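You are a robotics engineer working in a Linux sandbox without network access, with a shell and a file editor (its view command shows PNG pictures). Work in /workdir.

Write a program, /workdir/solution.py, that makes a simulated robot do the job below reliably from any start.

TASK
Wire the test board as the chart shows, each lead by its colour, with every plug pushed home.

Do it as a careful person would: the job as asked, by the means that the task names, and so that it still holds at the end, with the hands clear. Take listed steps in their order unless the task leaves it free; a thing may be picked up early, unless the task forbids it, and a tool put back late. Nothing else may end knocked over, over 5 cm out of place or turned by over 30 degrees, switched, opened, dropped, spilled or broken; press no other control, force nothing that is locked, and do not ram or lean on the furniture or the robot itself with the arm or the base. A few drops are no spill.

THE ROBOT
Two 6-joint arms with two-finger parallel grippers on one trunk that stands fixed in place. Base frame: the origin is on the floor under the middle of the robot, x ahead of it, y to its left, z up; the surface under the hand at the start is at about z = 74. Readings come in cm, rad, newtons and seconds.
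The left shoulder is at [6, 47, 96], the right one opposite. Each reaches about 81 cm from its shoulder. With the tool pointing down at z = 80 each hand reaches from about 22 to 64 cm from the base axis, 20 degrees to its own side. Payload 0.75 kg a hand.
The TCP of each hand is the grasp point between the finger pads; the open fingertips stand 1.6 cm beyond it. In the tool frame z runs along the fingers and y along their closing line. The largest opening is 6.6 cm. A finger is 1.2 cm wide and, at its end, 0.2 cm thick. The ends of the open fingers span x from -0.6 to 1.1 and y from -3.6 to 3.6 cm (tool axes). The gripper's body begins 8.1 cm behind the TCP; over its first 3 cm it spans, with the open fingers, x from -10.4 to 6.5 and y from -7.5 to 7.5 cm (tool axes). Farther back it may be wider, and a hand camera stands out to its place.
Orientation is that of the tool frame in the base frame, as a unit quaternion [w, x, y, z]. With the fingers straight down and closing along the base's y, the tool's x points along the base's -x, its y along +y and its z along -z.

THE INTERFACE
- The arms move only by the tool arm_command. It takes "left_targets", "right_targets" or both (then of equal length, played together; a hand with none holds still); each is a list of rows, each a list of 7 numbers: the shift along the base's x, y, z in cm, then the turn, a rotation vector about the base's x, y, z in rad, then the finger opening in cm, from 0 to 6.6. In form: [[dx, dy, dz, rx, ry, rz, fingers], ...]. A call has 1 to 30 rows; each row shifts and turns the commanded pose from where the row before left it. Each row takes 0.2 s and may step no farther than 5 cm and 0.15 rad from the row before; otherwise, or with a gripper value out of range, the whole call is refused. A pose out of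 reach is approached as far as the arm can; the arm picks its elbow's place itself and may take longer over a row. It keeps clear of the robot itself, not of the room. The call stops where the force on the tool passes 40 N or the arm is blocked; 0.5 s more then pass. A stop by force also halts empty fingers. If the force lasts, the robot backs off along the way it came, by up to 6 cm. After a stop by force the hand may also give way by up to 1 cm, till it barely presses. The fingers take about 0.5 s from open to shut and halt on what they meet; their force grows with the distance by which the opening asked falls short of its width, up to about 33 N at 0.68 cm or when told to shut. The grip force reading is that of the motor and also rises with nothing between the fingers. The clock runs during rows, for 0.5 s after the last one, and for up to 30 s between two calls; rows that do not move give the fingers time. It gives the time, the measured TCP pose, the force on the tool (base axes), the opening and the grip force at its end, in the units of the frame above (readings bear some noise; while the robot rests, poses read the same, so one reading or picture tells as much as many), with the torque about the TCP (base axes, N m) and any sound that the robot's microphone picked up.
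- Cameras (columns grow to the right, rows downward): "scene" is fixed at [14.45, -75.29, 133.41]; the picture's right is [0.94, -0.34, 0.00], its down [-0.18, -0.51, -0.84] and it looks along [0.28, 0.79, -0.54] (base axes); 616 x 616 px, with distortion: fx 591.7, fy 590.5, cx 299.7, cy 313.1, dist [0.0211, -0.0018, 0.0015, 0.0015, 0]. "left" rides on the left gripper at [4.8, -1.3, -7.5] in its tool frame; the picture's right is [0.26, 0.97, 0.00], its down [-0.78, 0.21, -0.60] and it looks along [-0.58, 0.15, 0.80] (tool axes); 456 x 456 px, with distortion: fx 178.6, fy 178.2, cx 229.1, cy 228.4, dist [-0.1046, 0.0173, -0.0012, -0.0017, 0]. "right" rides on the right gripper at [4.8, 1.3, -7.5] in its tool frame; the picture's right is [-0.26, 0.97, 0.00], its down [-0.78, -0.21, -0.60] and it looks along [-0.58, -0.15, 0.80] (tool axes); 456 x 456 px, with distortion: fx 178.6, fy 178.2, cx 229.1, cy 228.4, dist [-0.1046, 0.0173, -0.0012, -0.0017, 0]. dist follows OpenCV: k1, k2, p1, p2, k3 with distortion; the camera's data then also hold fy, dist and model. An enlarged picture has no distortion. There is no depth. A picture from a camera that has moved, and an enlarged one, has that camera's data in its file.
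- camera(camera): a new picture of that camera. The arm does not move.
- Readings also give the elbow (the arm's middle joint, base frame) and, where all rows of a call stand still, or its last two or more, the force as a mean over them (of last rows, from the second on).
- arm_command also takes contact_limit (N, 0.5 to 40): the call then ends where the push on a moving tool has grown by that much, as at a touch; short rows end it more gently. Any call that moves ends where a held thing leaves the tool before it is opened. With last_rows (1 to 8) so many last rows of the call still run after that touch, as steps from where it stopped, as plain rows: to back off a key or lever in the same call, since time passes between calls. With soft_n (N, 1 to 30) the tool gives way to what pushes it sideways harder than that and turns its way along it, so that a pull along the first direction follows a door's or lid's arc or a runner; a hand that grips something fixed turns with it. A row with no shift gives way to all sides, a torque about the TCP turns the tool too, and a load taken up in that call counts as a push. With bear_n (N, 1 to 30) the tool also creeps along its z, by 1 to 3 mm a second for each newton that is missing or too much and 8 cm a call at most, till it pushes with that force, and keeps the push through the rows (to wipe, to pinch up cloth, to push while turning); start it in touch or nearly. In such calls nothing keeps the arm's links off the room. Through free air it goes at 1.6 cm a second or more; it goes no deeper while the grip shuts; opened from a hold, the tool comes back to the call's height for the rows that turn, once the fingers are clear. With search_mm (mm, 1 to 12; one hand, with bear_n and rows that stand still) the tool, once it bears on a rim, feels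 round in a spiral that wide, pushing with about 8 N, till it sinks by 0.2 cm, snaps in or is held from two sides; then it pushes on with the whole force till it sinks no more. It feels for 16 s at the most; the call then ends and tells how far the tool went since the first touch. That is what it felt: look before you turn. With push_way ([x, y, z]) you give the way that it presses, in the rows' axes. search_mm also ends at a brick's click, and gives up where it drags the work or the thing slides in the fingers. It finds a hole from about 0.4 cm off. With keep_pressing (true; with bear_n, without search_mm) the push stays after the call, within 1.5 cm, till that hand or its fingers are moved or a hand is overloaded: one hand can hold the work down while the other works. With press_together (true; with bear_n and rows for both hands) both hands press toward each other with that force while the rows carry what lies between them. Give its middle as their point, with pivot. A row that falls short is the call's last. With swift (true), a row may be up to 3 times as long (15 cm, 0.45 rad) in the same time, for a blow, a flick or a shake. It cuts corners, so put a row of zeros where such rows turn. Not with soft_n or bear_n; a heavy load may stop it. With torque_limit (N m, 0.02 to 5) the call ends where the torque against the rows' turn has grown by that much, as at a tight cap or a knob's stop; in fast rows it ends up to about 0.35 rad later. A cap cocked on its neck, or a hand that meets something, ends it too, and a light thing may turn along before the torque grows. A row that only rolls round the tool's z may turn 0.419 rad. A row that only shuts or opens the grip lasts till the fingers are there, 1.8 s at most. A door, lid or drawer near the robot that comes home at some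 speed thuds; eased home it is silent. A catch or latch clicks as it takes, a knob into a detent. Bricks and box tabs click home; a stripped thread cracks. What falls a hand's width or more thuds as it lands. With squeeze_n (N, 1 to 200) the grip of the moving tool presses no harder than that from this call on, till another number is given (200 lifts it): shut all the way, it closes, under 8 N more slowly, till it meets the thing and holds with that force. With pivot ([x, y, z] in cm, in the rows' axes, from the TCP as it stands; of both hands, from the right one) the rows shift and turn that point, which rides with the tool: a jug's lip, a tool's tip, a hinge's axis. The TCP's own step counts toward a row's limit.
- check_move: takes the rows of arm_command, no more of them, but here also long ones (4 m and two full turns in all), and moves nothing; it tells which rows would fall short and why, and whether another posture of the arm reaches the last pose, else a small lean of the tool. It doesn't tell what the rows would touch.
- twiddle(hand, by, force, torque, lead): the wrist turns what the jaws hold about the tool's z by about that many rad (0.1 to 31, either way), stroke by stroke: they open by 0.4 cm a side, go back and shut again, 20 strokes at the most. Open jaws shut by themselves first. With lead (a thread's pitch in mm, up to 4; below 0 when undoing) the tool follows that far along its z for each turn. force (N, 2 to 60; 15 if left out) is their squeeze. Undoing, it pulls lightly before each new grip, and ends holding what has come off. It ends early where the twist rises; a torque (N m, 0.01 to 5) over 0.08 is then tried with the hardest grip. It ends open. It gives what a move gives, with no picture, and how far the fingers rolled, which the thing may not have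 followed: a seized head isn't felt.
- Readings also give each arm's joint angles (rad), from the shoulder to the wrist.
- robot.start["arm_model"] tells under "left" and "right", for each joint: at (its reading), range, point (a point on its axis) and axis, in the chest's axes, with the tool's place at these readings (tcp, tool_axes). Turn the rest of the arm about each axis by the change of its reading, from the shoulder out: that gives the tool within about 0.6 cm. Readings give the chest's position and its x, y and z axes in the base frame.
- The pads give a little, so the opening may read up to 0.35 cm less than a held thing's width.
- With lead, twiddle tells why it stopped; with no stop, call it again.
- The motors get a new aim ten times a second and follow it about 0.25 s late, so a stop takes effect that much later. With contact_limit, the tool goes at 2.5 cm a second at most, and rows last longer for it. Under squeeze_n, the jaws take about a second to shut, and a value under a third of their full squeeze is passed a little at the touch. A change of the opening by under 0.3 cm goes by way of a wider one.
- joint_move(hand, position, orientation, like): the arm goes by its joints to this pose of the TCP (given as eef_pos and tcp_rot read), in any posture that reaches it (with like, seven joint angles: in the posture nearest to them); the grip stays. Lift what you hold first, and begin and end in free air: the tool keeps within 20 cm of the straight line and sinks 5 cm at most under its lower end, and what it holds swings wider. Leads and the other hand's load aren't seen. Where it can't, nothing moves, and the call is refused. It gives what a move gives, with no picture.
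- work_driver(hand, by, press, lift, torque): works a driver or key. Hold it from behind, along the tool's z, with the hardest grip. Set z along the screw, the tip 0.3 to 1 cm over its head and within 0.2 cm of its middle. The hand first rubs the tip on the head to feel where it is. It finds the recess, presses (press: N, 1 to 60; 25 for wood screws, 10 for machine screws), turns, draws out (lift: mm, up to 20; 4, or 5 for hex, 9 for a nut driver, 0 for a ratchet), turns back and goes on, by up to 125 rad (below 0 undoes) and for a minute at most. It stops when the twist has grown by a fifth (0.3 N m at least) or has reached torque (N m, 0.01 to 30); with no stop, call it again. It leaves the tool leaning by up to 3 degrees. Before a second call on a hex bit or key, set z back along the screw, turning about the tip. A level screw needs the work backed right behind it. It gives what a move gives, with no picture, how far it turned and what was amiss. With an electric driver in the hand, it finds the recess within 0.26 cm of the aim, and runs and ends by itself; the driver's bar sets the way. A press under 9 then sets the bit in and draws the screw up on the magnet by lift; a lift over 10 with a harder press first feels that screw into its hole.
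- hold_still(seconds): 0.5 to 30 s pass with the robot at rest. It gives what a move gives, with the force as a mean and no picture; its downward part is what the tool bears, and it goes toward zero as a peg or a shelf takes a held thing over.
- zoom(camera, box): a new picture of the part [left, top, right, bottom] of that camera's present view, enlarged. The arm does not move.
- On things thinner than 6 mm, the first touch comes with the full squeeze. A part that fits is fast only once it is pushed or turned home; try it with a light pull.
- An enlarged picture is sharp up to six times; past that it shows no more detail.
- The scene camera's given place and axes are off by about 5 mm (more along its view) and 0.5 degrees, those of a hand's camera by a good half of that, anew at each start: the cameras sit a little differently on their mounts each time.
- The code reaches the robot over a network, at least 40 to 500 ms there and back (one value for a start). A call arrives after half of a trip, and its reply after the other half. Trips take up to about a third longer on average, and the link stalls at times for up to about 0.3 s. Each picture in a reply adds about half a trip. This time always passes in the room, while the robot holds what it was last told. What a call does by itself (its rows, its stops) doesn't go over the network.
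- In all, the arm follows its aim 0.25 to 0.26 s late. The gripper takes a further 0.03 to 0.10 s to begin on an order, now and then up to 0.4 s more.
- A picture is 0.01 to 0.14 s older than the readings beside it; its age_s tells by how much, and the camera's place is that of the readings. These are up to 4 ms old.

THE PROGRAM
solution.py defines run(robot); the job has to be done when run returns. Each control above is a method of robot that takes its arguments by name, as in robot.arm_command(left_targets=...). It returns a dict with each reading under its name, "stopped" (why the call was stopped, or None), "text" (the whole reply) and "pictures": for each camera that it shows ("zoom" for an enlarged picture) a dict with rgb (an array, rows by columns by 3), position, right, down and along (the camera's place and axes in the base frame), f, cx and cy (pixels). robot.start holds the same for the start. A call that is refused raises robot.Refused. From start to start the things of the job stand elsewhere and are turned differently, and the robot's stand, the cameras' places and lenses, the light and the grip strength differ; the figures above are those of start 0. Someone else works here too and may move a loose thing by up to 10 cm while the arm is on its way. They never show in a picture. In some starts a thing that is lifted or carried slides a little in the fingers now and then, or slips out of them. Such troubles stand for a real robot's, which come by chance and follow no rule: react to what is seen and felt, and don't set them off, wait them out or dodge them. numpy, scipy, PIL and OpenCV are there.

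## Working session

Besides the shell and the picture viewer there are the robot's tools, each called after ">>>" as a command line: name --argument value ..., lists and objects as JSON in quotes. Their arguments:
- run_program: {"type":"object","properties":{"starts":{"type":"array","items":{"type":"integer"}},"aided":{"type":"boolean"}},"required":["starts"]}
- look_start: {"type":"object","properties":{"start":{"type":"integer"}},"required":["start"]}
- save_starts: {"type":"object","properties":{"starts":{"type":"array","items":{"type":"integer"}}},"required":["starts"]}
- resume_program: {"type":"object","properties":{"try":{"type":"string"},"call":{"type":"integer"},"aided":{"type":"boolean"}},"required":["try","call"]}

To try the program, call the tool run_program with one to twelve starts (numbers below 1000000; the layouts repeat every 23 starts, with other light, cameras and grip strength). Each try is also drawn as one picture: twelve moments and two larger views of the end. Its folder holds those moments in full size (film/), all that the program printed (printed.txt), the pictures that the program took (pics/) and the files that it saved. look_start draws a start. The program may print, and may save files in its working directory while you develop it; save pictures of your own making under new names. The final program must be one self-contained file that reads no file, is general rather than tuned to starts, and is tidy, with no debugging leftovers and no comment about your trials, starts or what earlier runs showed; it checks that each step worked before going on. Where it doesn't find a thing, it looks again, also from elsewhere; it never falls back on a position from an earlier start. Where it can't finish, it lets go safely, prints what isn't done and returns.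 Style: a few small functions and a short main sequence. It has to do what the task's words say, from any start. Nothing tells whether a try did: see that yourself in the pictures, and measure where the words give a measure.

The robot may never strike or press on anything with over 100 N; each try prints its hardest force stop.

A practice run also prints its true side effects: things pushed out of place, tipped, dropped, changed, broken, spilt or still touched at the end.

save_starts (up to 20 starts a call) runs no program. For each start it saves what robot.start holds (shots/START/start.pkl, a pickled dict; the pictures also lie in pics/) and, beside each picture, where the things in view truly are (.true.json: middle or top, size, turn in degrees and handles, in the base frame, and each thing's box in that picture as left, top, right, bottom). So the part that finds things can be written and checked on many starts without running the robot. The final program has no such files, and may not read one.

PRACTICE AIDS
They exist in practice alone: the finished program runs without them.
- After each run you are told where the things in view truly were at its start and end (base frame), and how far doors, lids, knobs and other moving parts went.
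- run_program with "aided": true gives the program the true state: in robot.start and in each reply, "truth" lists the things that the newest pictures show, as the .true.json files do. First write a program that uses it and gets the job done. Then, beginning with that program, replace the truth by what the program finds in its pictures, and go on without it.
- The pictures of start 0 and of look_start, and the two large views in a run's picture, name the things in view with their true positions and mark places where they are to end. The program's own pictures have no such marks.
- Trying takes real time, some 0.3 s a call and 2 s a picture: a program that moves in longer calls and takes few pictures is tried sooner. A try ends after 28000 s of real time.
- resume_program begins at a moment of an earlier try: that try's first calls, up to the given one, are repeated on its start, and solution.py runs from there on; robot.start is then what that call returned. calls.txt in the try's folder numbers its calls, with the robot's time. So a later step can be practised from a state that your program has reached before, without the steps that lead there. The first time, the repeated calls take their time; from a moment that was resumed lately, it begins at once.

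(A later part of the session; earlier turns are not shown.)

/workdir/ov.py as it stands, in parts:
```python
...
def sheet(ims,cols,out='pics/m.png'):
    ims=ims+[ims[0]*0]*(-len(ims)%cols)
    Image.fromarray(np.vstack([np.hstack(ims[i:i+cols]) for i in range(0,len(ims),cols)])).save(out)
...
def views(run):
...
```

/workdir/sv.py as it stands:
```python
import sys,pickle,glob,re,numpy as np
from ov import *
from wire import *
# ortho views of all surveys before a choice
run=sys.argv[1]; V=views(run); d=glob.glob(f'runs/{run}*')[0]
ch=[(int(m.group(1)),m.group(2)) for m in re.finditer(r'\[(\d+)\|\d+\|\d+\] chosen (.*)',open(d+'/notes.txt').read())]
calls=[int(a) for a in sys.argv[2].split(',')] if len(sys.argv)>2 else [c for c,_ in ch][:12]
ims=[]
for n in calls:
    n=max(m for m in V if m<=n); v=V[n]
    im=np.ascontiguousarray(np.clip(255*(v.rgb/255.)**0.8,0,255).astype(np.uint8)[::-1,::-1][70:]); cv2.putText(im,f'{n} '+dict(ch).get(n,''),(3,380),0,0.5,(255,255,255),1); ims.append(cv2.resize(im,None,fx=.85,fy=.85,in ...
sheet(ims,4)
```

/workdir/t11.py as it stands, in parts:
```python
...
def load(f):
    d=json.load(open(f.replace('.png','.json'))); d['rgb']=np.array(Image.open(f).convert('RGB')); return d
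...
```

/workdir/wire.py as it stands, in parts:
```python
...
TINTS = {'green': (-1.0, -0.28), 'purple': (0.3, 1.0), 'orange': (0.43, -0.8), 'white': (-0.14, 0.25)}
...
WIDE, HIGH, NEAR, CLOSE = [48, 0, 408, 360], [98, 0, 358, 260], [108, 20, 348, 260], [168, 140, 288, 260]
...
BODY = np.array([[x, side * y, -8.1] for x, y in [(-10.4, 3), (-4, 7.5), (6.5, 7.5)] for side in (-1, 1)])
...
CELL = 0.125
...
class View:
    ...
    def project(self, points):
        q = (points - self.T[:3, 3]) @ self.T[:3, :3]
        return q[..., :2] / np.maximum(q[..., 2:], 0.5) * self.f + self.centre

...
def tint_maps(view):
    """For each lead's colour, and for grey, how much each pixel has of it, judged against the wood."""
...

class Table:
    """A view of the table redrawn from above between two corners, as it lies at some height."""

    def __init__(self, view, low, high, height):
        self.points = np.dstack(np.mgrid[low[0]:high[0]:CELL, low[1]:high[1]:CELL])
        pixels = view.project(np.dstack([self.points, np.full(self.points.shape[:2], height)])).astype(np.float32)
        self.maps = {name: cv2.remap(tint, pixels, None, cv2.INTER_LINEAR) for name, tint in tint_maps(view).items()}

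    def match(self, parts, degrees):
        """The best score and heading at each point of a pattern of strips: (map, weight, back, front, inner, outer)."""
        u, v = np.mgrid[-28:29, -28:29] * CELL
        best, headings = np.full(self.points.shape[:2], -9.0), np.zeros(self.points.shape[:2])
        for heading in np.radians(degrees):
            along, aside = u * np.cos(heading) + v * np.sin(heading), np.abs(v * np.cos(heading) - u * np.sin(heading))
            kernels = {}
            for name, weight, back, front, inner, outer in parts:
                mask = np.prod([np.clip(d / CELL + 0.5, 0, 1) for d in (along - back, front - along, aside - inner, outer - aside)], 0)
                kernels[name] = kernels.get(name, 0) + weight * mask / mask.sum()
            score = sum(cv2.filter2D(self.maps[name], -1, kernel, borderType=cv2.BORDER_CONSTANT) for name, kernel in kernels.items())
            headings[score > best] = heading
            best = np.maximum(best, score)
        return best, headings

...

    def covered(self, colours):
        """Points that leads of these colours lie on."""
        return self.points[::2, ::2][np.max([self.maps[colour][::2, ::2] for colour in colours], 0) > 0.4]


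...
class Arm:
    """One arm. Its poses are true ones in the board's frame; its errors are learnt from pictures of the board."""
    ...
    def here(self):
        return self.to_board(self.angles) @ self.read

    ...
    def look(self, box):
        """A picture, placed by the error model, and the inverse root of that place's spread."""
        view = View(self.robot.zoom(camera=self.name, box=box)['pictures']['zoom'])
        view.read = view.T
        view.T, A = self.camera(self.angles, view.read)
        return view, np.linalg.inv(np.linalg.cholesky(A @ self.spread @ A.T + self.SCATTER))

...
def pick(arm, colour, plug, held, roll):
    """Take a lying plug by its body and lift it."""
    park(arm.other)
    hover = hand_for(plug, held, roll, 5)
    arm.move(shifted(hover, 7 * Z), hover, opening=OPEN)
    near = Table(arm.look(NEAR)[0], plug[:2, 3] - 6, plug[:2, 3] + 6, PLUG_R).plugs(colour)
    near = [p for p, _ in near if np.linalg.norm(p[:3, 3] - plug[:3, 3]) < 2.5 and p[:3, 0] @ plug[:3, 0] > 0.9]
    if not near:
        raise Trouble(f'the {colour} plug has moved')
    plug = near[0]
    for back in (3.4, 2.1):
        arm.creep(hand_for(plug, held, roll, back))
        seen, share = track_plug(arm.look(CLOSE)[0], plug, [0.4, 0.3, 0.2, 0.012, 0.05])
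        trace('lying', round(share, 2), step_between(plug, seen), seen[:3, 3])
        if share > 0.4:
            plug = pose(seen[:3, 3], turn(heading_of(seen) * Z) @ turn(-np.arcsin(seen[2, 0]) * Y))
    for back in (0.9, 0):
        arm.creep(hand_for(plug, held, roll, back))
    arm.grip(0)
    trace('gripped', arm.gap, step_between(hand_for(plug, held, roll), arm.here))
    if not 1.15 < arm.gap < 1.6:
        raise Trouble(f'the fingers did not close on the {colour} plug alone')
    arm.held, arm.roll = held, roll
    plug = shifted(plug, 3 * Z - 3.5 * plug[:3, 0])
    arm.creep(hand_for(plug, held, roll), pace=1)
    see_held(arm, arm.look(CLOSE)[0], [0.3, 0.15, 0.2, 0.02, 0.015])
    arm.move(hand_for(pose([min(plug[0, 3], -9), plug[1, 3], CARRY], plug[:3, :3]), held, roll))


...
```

View /workdir/runs/020_start17/film.png

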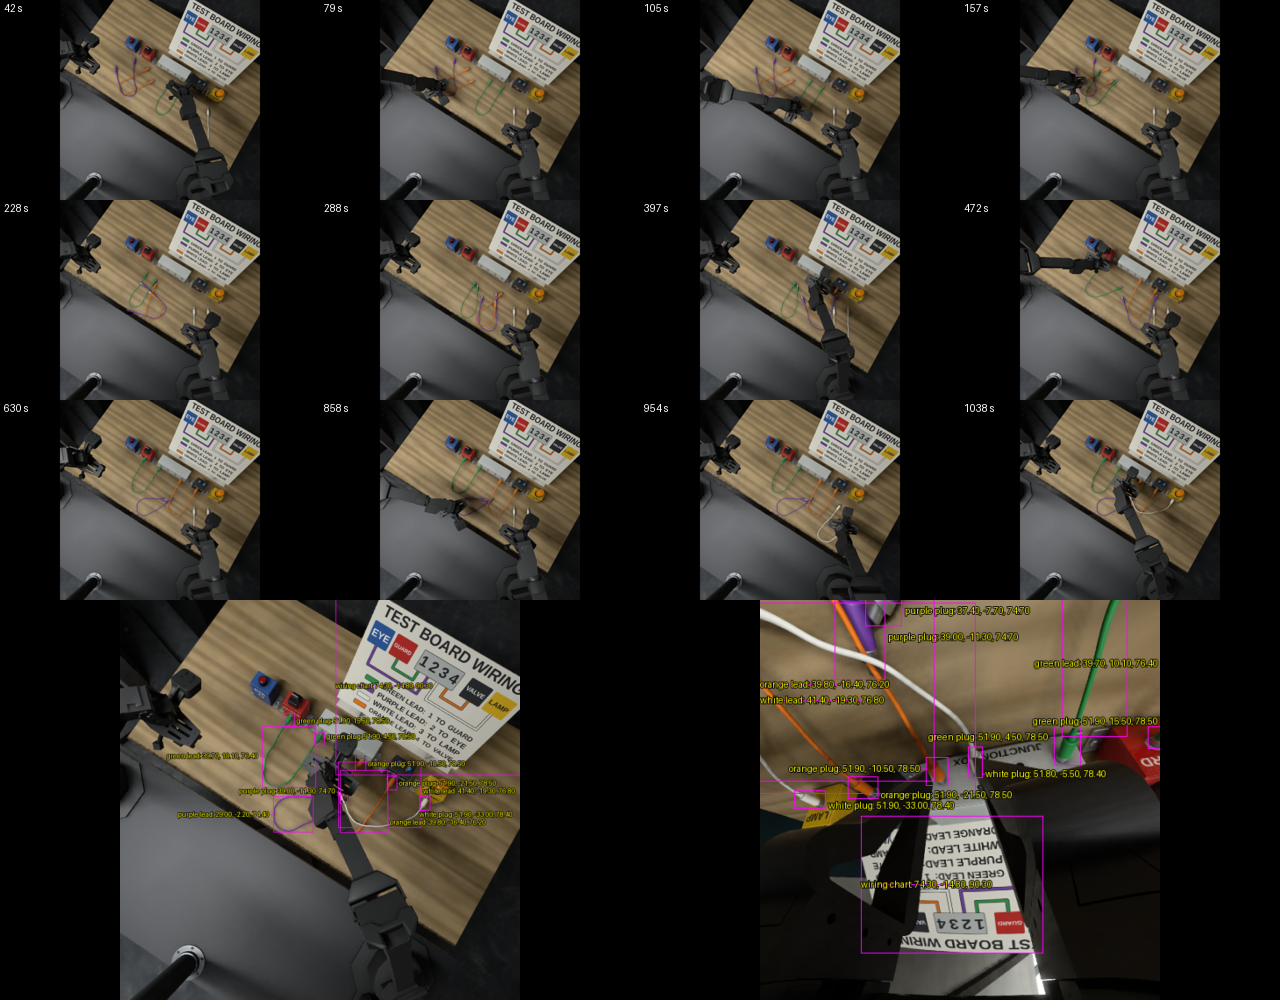

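```bash
cd /workdir; grep -v -E "\] (creep|push|lying|held|hole|tip|gripped|handy|survey) " runs/020_start17/notes.txt | cut -c1-200 | awk -F'[][|]' '$2>326' | head -60; awk -F'[][|]' '($2>=86 && $2<=92)' runs/020_start17/notes.txt | cut -c1-150
python - <<'E'
import pickle
log=pickle.load(open('runs/020_start17/log.pkl','rb'))
for n,name,kw,r in log:
    t=[l for l in r['text'].split('\n') if 'out of reach' in l]
    if t: print(n,t,r.get('left_joint angles'))
    if 88<=n<=92 and name=='arm_command': print(n,r['left_wrist_force'],r['left_eef_pos'],r['left_finger_gap'],len(kw['left_targets']))
E
python sv.py 020 49,85,103,125,142,186,221,268,307,326,340,400
```

```text
[331|610|1102] state purple False True False 0
[331|610|1102] layout left purple [-31.     5.25   0.92] 0 [-6 27]
[333|620|1111] TROUBLE the left arm stopped: out of reach
[345|644|1149] state purple False True False 0
[345|644|1149] layout left purple [-31.     5.25   0.92] 0 [-6 27]
[347|654|1157] TROUBLE the left arm stopped: out of reach
[359|678|1190] state purple False True False 0
[359|678|1191] layout left purple [-31.25   4.88   1.05] 0 [-6 27]
[361|687|1197] TROUBLE the left arm stopped: out of reach
[373|712|1230] state purple False True False 0
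[373|712|1230] layout left purple [-31.12   5.     1.05] 0 [-6 27]
[375|721|1239] TROUBLE the left arm stopped: out of reach
[387|744|1269] state purple False True False 0
[387|744|1270] layout left purple [-31.12   5.     1.05] 0 [-6 27]
[389|754|1277] TROUBLE the left arm stopped: out of reach
[401|777|1310] state purple False True False 0
[401|777|1310] layout left purple [-31.25   4.88   1.05] 0 [-6 27]
[403|786|1318] TROUBLE the left arm stopped: out of reach
[415|810|1351] state purple False True False 0
[415|810|1351] layout left purple [-31.25   4.88   1.05] 0 [-6 27]
[417|820|1358] TROUBLE the left arm stopped: out of reach
[429|844|1389] state purple False True False 0
[429|844|1390] layout left purple [-31.12   5.     1.05] 0 [-6 27]
[431|853|1397] TROUBLE the left arm stopped: out of reach
[438|865|1411] state white False True True 0
[438|865|1412] layout right white [-28.38 -38.75  -1.05] 0 [ -6 -27]
[445|881|1427]   call 445 right {} F [-3.5, -0.8, 1.3] gap 3.35 stopped in row 3 (right hand): the force on the tool passed its limit at 49 N (the readings are from after the stop); the commanded pose
[445|881|1427] TROUBLE the right arm stopped: stopped in row 3 (right hand): the force on the tool passed its limit at 49 N (the readings are from after the stop); the commanded pose is now the measur
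[450|892|1439] state white False True True 0
[450|892|1440] layout right white [-28.12 -39.12  -0.92] 0 [ -6 -27]
[457|910|1461] pinched right [-27.12 -38.62  -0.92] 0 0.28 [-8.8 -6.3 14.7]
[461|920|1482] hanging 0.29 T [(-6.5, -23.9, 5.0, 0, 5), (-7.7, -32.6, 7.3, 0, 8)]
[466|932|1503] state white True True True 1
[466|932|1503] chosen [-11.45 -29.53] LAMP
[478|954|1540] insert LAMP 0 15.15389390992323
[494|976|1591]   call 494 right {} F [-23.5, -2.5, 1.2] gap 1.34 None ['heard: snap']
[495|977|1593] pushed snap [ 0.94 -0.01 -0.06] T [(-6.5, -25.2, 0.8, -10, 90), (-1.2, -30.3, 4.5, 1, 92)]
[500|986|1604] state white True True False 0
[500|986|1604] chosen [ -7.47 -24.9 ] 3
[512|1007|1639] insert 3 0 20.103698612300082
[527|1030|1690]   call 527 right {} F [-20.4, -7.0, -0.2] gap 1.33 None ['heard: snap']
[528|1032|1692] pushed snap [ 0.8   0.04 -0.03] T [(-1.3, -2.8, 4.5, 0, 92), (-1.2, -30.3, 4.5, 0, 92)]
[88|160|222] creep left [-0.28  0.07 -0.17  0.34  0.12  0.17] [51, 21, 120, 4, 38, -83]
[89|161|224] creep left [-0.09  0.03  0.06 -0.07 -0.14 -0.59] [51, 23, 120, 4, 35, -84]
[90|162|226] creep left [-0.13  0.14 -0.08  0.26  0.21  0.11] [51, 25, 120, 4, 34, -84]
[91|164|228] creep left [ 0.06 -0.07  0.13 -0.12 -0.14  0.23] [51, 26, 120, 4, 33, -83]
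[92|165|231]   call 92 left {} F [0.8, -0.6, -1.3] gap 1.95 stopped in row 3 (left hand): the force on the tool passed its limit at 40 N (the readings
[92|165|231] TROUBLE the left arm stopped: stopped in row 3 (left hand): the force on the tool passed its limit at 40 N (the readings are from after t
88 [-1.3, 1.3, 3.5] [27.42, 18.76, 78.48] 2.43 9
89 [-0.6, 1.0, 3.8] [27.66, 18.75, 77.31] 2.43 4
90 [-3.3, 3.0, 2.4] [27.65, 18.87, 76.16] 2.43 3
91 [-3.9, 5.7, 17.3] [27.86, 18.68, 75.67] 2.56 2
92 [0.8, -0.6, -1.3] [27.84, 18.67, 75.69] 1.95 8
222 ["left hand out of reach, approached as far as the arm can: row 25 (row 25: the arm would meet the robot's body; short by 1.2 cm and 0.0 rad)"] [1.229, 0.677, 0.0, 1.337, 0.066, 1.107, -0.853]
228 ["left hand out of reach, approached as far as the arm can: row 20 (row 20: the arm would meet the robot's body; short by 1.6 cm and 0.0 rad)"] [1.26, 0.733, 0.0, 1.159, 0.061, 1.23, -0.042]
333 ["left hand out of reach, approached as far as the arm can: row 26 (row 26: the arm would meet the robot's body; short by 0.6 cm and 0.0 rad)"] [1.192, 0.593, 0.0, 1.531, 0.082, 0.997, -1.035]
347 ["left hand out of reach, approached as far as the arm can: row 26 (row 26: the arm would meet the robot's body; short by 1.1 cm and 0.0 rad)"] [1.199, 0.579, 0.0, 1.534, 0.075, 1.005, -1.023]
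361 ["left hand out of reach, approached as far as the arm can: row 25 (row 25: the arm would meet the robot's body; short by 1.9 cm and 0.0 rad)"] [1.206, 0.585, 0.0, 1.508, 0.066, 1.03, -0.888]
375 ["left hand out of reach, approached as far as the arm can: row 25 (row 25: the arm would meet the robot's body; short by 2.1 cm and 0.0 rad)"] [1.204, 0.565, 0.0, 1.525, 0.079, 1.028, -0.887]
389 ["left hand out of reach, approached as far as the arm can: row 25 (row 25: the arm would meet the robot's body; short by 1.3 cm and 0.0 rad)"] [1.201, 0.574, 0.0, 1.529, 0.07, 1.009, -0.894]
403 ["left hand out of reach, approached as far as the arm can: row 25 (row 25: the arm would meet the robot's body; short by 2.2 cm and 0.0 rad)"] [1.213, 0.572, 0.0, 1.497, 0.072, 1.056, -0.878]
417 ["left hand out of reach, approached as far as the arm can: row 25 (row 25: the arm would meet the robot's body; short by 1.9 cm and 0.0 rad)"] [1.204, 0.574, 0.0, 1.524, 0.073, 1.018, -0.887]
431 ["left hand out of reach, approached as far as the arm can: row 25 (row 25: the arm would meet the robot's body; short by 1.4 cm and 0.0 rad)"] [1.201, 0.588, 0.0, 1.515, 0.073, 1.021, -0.892]
```

View /workdir/pics/m.png

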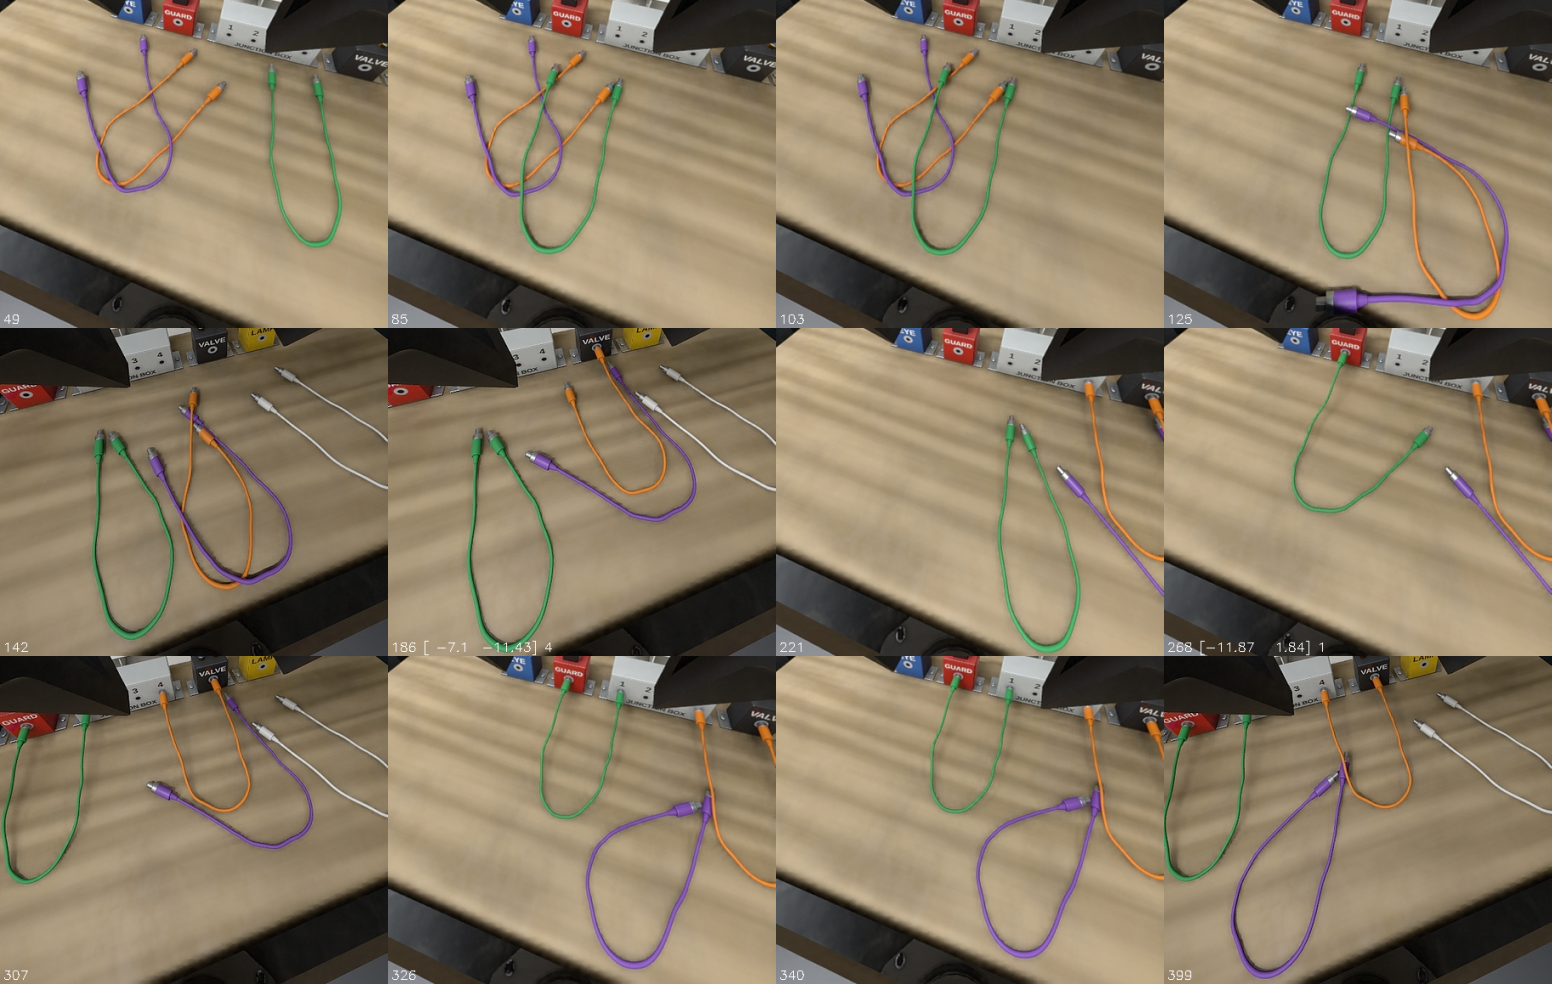

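```bash
cd /workdir; python - <<'E'
import pickle,numpy as np,re
from wire import *
np.set_printoptions(precision=2,suppress=True,linewidth=200)
for run,calls in (('020_start17',(56,69,92,110,133,314,445,457)),('019_start17',(45,74))):
    log={l[0]:l for l in pickle.load(open(f'runs/{run}/log.pkl','rb'))}; st=pickle.load(open(f'runs/{run}/states.pkl','rb'))
    for c in calls:
        out=[]
        for n in range(c-4,c+1):
            _,name,kw,r=log[n]
            if name!='arm_command': continue
            h='left' if 'left_targets' in kw else 'right'
            A=Arm.__new__(Arm); A.__dict__.update([s for s in st[n] if s['name']==h][0])
            out.append(f"tip{(A.here@[0,0,1.6,1])[2]:.2f} aim-read{A.aim[2,3]-A.read[2,3]:.2f} Fz{A.force[2]:.0f} g{A.gap:.2f}")
        print(c,h,' | '.join(out[-3:]))
log={l[0]:l for l in pickle.load(open(f'runs/020_start17/log.pkl','rb'))}
for n in (222,228,333,347,361):
    r=log[n][3]; R=Rotation.from_quat(np.roll(r['left_tcp_rot'],-1)).as_matrix(); C=BODY@R.T+r['left_eef_pos']; print(n,r['left_eef_pos'],len(log[n][2]['left_targets']),C[C[:,0].argsort()[:2]].ravel())
E
```

```text
56 left tip0.50 aim-read-0.84 Fz4 g2.41 | tip0.31 aim-read-1.26 Fz19 g2.33 | tip0.34 aim-read-1.29 Fz13 g0.58
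69 left tip0.65 aim-read0.02 Fz3 g2.45 | tip0.32 aim-read-0.26 Fz7 g2.48 | tip0.30 aim-read-0.24 Fz5 g0.35
92 left tip0.52 aim-read-0.58 Fz2 g2.43 | tip0.03 aim-read-0.71 Fz17 g2.56 | tip0.05 aim-read0.00 Fz-1 g1.95
110 left tip0.48 aim-read-0.29 Fz3 g2.43 | tip0.05 aim-read-0.44 Fz9 g2.48 | tip0.03 aim-read-0.43 Fz16 g0.33
133 right tip0.77 aim-read-1.12 Fz4 g2.45 | tip0.23 aim-read-1.44 Fz19 g2.48 | tip0.21 aim-read-1.44 Fz17 g0.30
314 right tip0.71 aim-read-1.22 Fz4 g2.37 | tip0.09 aim-read-1.41 Fz15 g2.46 | tip0.09 aim-read-1.42 Fz21 g0.29
445 right tip0.61 aim-read-1.00 Fz5 g2.43 | tip0.01 aim-read-1.10 Fz19 g2.51 | tip-0.00 aim-read0.00 Fz1 g3.35
457 right tip0.59 aim-read-0.01 Fz4 g2.36 | tip-0.02 aim-read-0.10 Fz12 g2.41 | tip-0.05 aim-read-0.07 Fz15 g0.28
45 left tip0.51 aim-read-0.66 Fz3 g2.44 | tip0.04 aim-read-0.79 Fz8 g2.39 | tip0.02 aim-read-0.78 Fz8 g0.23
74 right tip0.92 aim-read-0.87 Fz4 g2.41 | tip0.22 aim-read-1.17 Fz15 g2.45 | tip0.20 aim-read-1.18 Fz18 g0.32
222 [21.96, -1.43, 82.84] 25 [13.87 -1.16 91.34 14.88 -8.92 91.59]
228 [21.22, -4.2, 84.95] 21 [12.58  0.22 93.32 15.57 -9.84 93.56]
333 [22.35, 2.15, 81.91] 26 [14.37  3.59 90.41 14.39 -4.22 90.79]
347 [22.09, 2.2, 82.42] 26 [14.08  3.61 90.89 14.09 -4.21 91.24]
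361 [22.06, 1.85, 82.83] 25 [13.94  2.17 91.31 14.92 -5.59 91.57]
```

```bash
cd /workdir; python - <<'E'
s=open('wire.py').read()
def cut(a,b,new):
    global s
    i=s.index(a); j=s.index(b,i) if b else len(s)
    s=s[:i]+new+s[j:]
cut('class Table:','    def match(','''class Table:
    """Views of the table redrawn as one from above between two corners, as it lies at some height."""

    def __init__(self, views, low, high, height):
        self.points = np.dstack(np.mgrid[low[0]:high[0]:CELL, low[1]:high[1]:CELL])
        points = np.dstack([self.points, np.full(self.points.shape[:2], height)])
        nearest = np.argmin([np.abs(points[..., 1] - view.T[1, 3]) for view in views], 0)
        seen = [(tint_maps(view), view.project(points).astype(np.float32)) for view in views]
        self.maps = {name: np.choose(nearest, [cv2.remap(maps[name], pixels, None, cv2.INTER_LINEAR) for maps, pixels in seen])
                     for name in seen[0][0]}

''')
s=s.replace('''    def covered(self, colours):''','''    def passes(self, upper, lower):
        """Points where one lead passes over another, so that the lower one's colour has a gap."""
        score, _ = self.match([(lower, 1, 0.6, 1.4, -1, 0.15), (lower, 1, -1.4, -0.6, -1, 0.15),
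                               (lower, -1, -0.15, 0.15, -1, 0.15), (upper, 1, -0.15, 0.15, -1, 0.15)], np.arange(-90, 90, 10))
        return self.points[score > 2.0]

    def covered(self, colours):''')
s=s.replace("Table(arm.look(NEAR)[0],","Table([arm.look(NEAR)[0]],")
open('wire.py','w').write(s)
E
cat > tp.py <<'E'
import sys,itertools,time,numpy as np,cv2
from ov import *
from wire import *
ims=[]
for run,calls in [a.split(':') for a in sys.argv[1:]]:
  V=views(run)
  for n in map(int,calls.split(',')):
    v=V[max(m for m in V if m<=n)]; y=v.T[1,3]
    t=Table([v],(-37,y-24),(-1,y+24),0.5)
    px=v.project(np.dstack([t.points,np.full(t.points.shape[:2],.5)])).astype(np.float32)
    im=cv2.remap(v.rgb,px,None,cv2.INTER_CUBIC).copy()
    C={'green':(0,255,0),'purple':(200,0,255),'white':(255,255,255),'orange':(255,60,0)}
    for a,b in itertools.permutations(TINTS,2):
        P=t.passes(a,b)
        for p in P[::3]: cv2.circle(im,(int((p[1]-y+24)/CELL),int((p[0]+37)/CELL)),9,C[a],1)
    im=np.ascontiguousarray(im[::-1,::-1]); cv2.putText(im,f'{run} {n}',(3,280),0,0.5,(255,255,255),1); ims.append(im)
sheet(ims,4)
E
grep -c "out of reach" runs/017*/calls.txt; python - <<'E'
import pickle,glob
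for d in sorted(glob.glob('/workdir/runs/017*')):
    print(d,[(n,[l[50:120] for l in r['text'].split('\n') if 'out of reach' in l]) for n,name,kw,r in pickle.load(open(d+'/log.pkl','rb')) if 'out of reach' in r['text']])
E
time python tp.py 020:49,85,125,142,186,307 019:63 017_start4:36 017_start14:36 017_start16:36,38 017_start12:36
```

```text
runs/017_start0/calls.txt:0
runs/017_start12/calls.txt:0
runs/017_start14/calls.txt:0
runs/017_start16/calls.txt:0
runs/017_start17/calls.txt:0
runs/017_start4/calls.txt:0
/workdir/runs/017_start0 []
/workdir/runs/017_start12 []
/workdir/runs/017_start14 []
/workdir/runs/017_start16 [(258, ['rm can: row 3 (row 3: joint 6 at its end (1 is at the shoulder); short']), (265, ['rm can: row 1 (row 1: joint 6 at its end (1 is at the shoulder); short'])]
/workdir/runs/017_start17 [(247, ['rm can: row 24 (row 24: joint 6 at its end (1 is at the shoulder); sho']), (250, ['rm can: row 2 (row 2: joint 6 at its end (1 is at the shoulder); short']), (252, ['rm can: row 2 (row 2: joint 6 at its end (1 is at the shoulder); short']), (254, ['rm can: row 2 (row 2: joint 6 at its end (1 is at the shoulder); short']), (255, ['rm can: row 2 (row 2: joint 6 at its end (1 is at the shoulder); short']), (259, ['rm can: row 7 (row 7: joint 5 at its end (1 is at the shoulder); short']), (271, ['rm can: row 5 (row 5: joint 6 at its end (1 is at the shoulder); short']), (273, ['rm can: row 2 (row 2: joint 6 at its end (1 is at the shoulder); short']), (275, ['rm can: row 2 (row 2: joint 6 at its end (1 is at the shoulder); short']), (277, ['rm can: row 1 (row 1: joint 6 at its end (1 is at the shoulder); short']), (279, ['rm can: row 1 (row 1: joint 6 at its end (1 is at the shoulder); short']), (283, ['rm can: row 7 (row 7: joint 6 at its end (1 is at the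 shoulder); short']), (293, ['rm can: row 6 (row 6: joint 6 at its end (1 is at the shoulder); short'])]
/workdir/runs/017_start4 []
real	1m3.424s
user	1m1.201s
sys	0m0.743s
```

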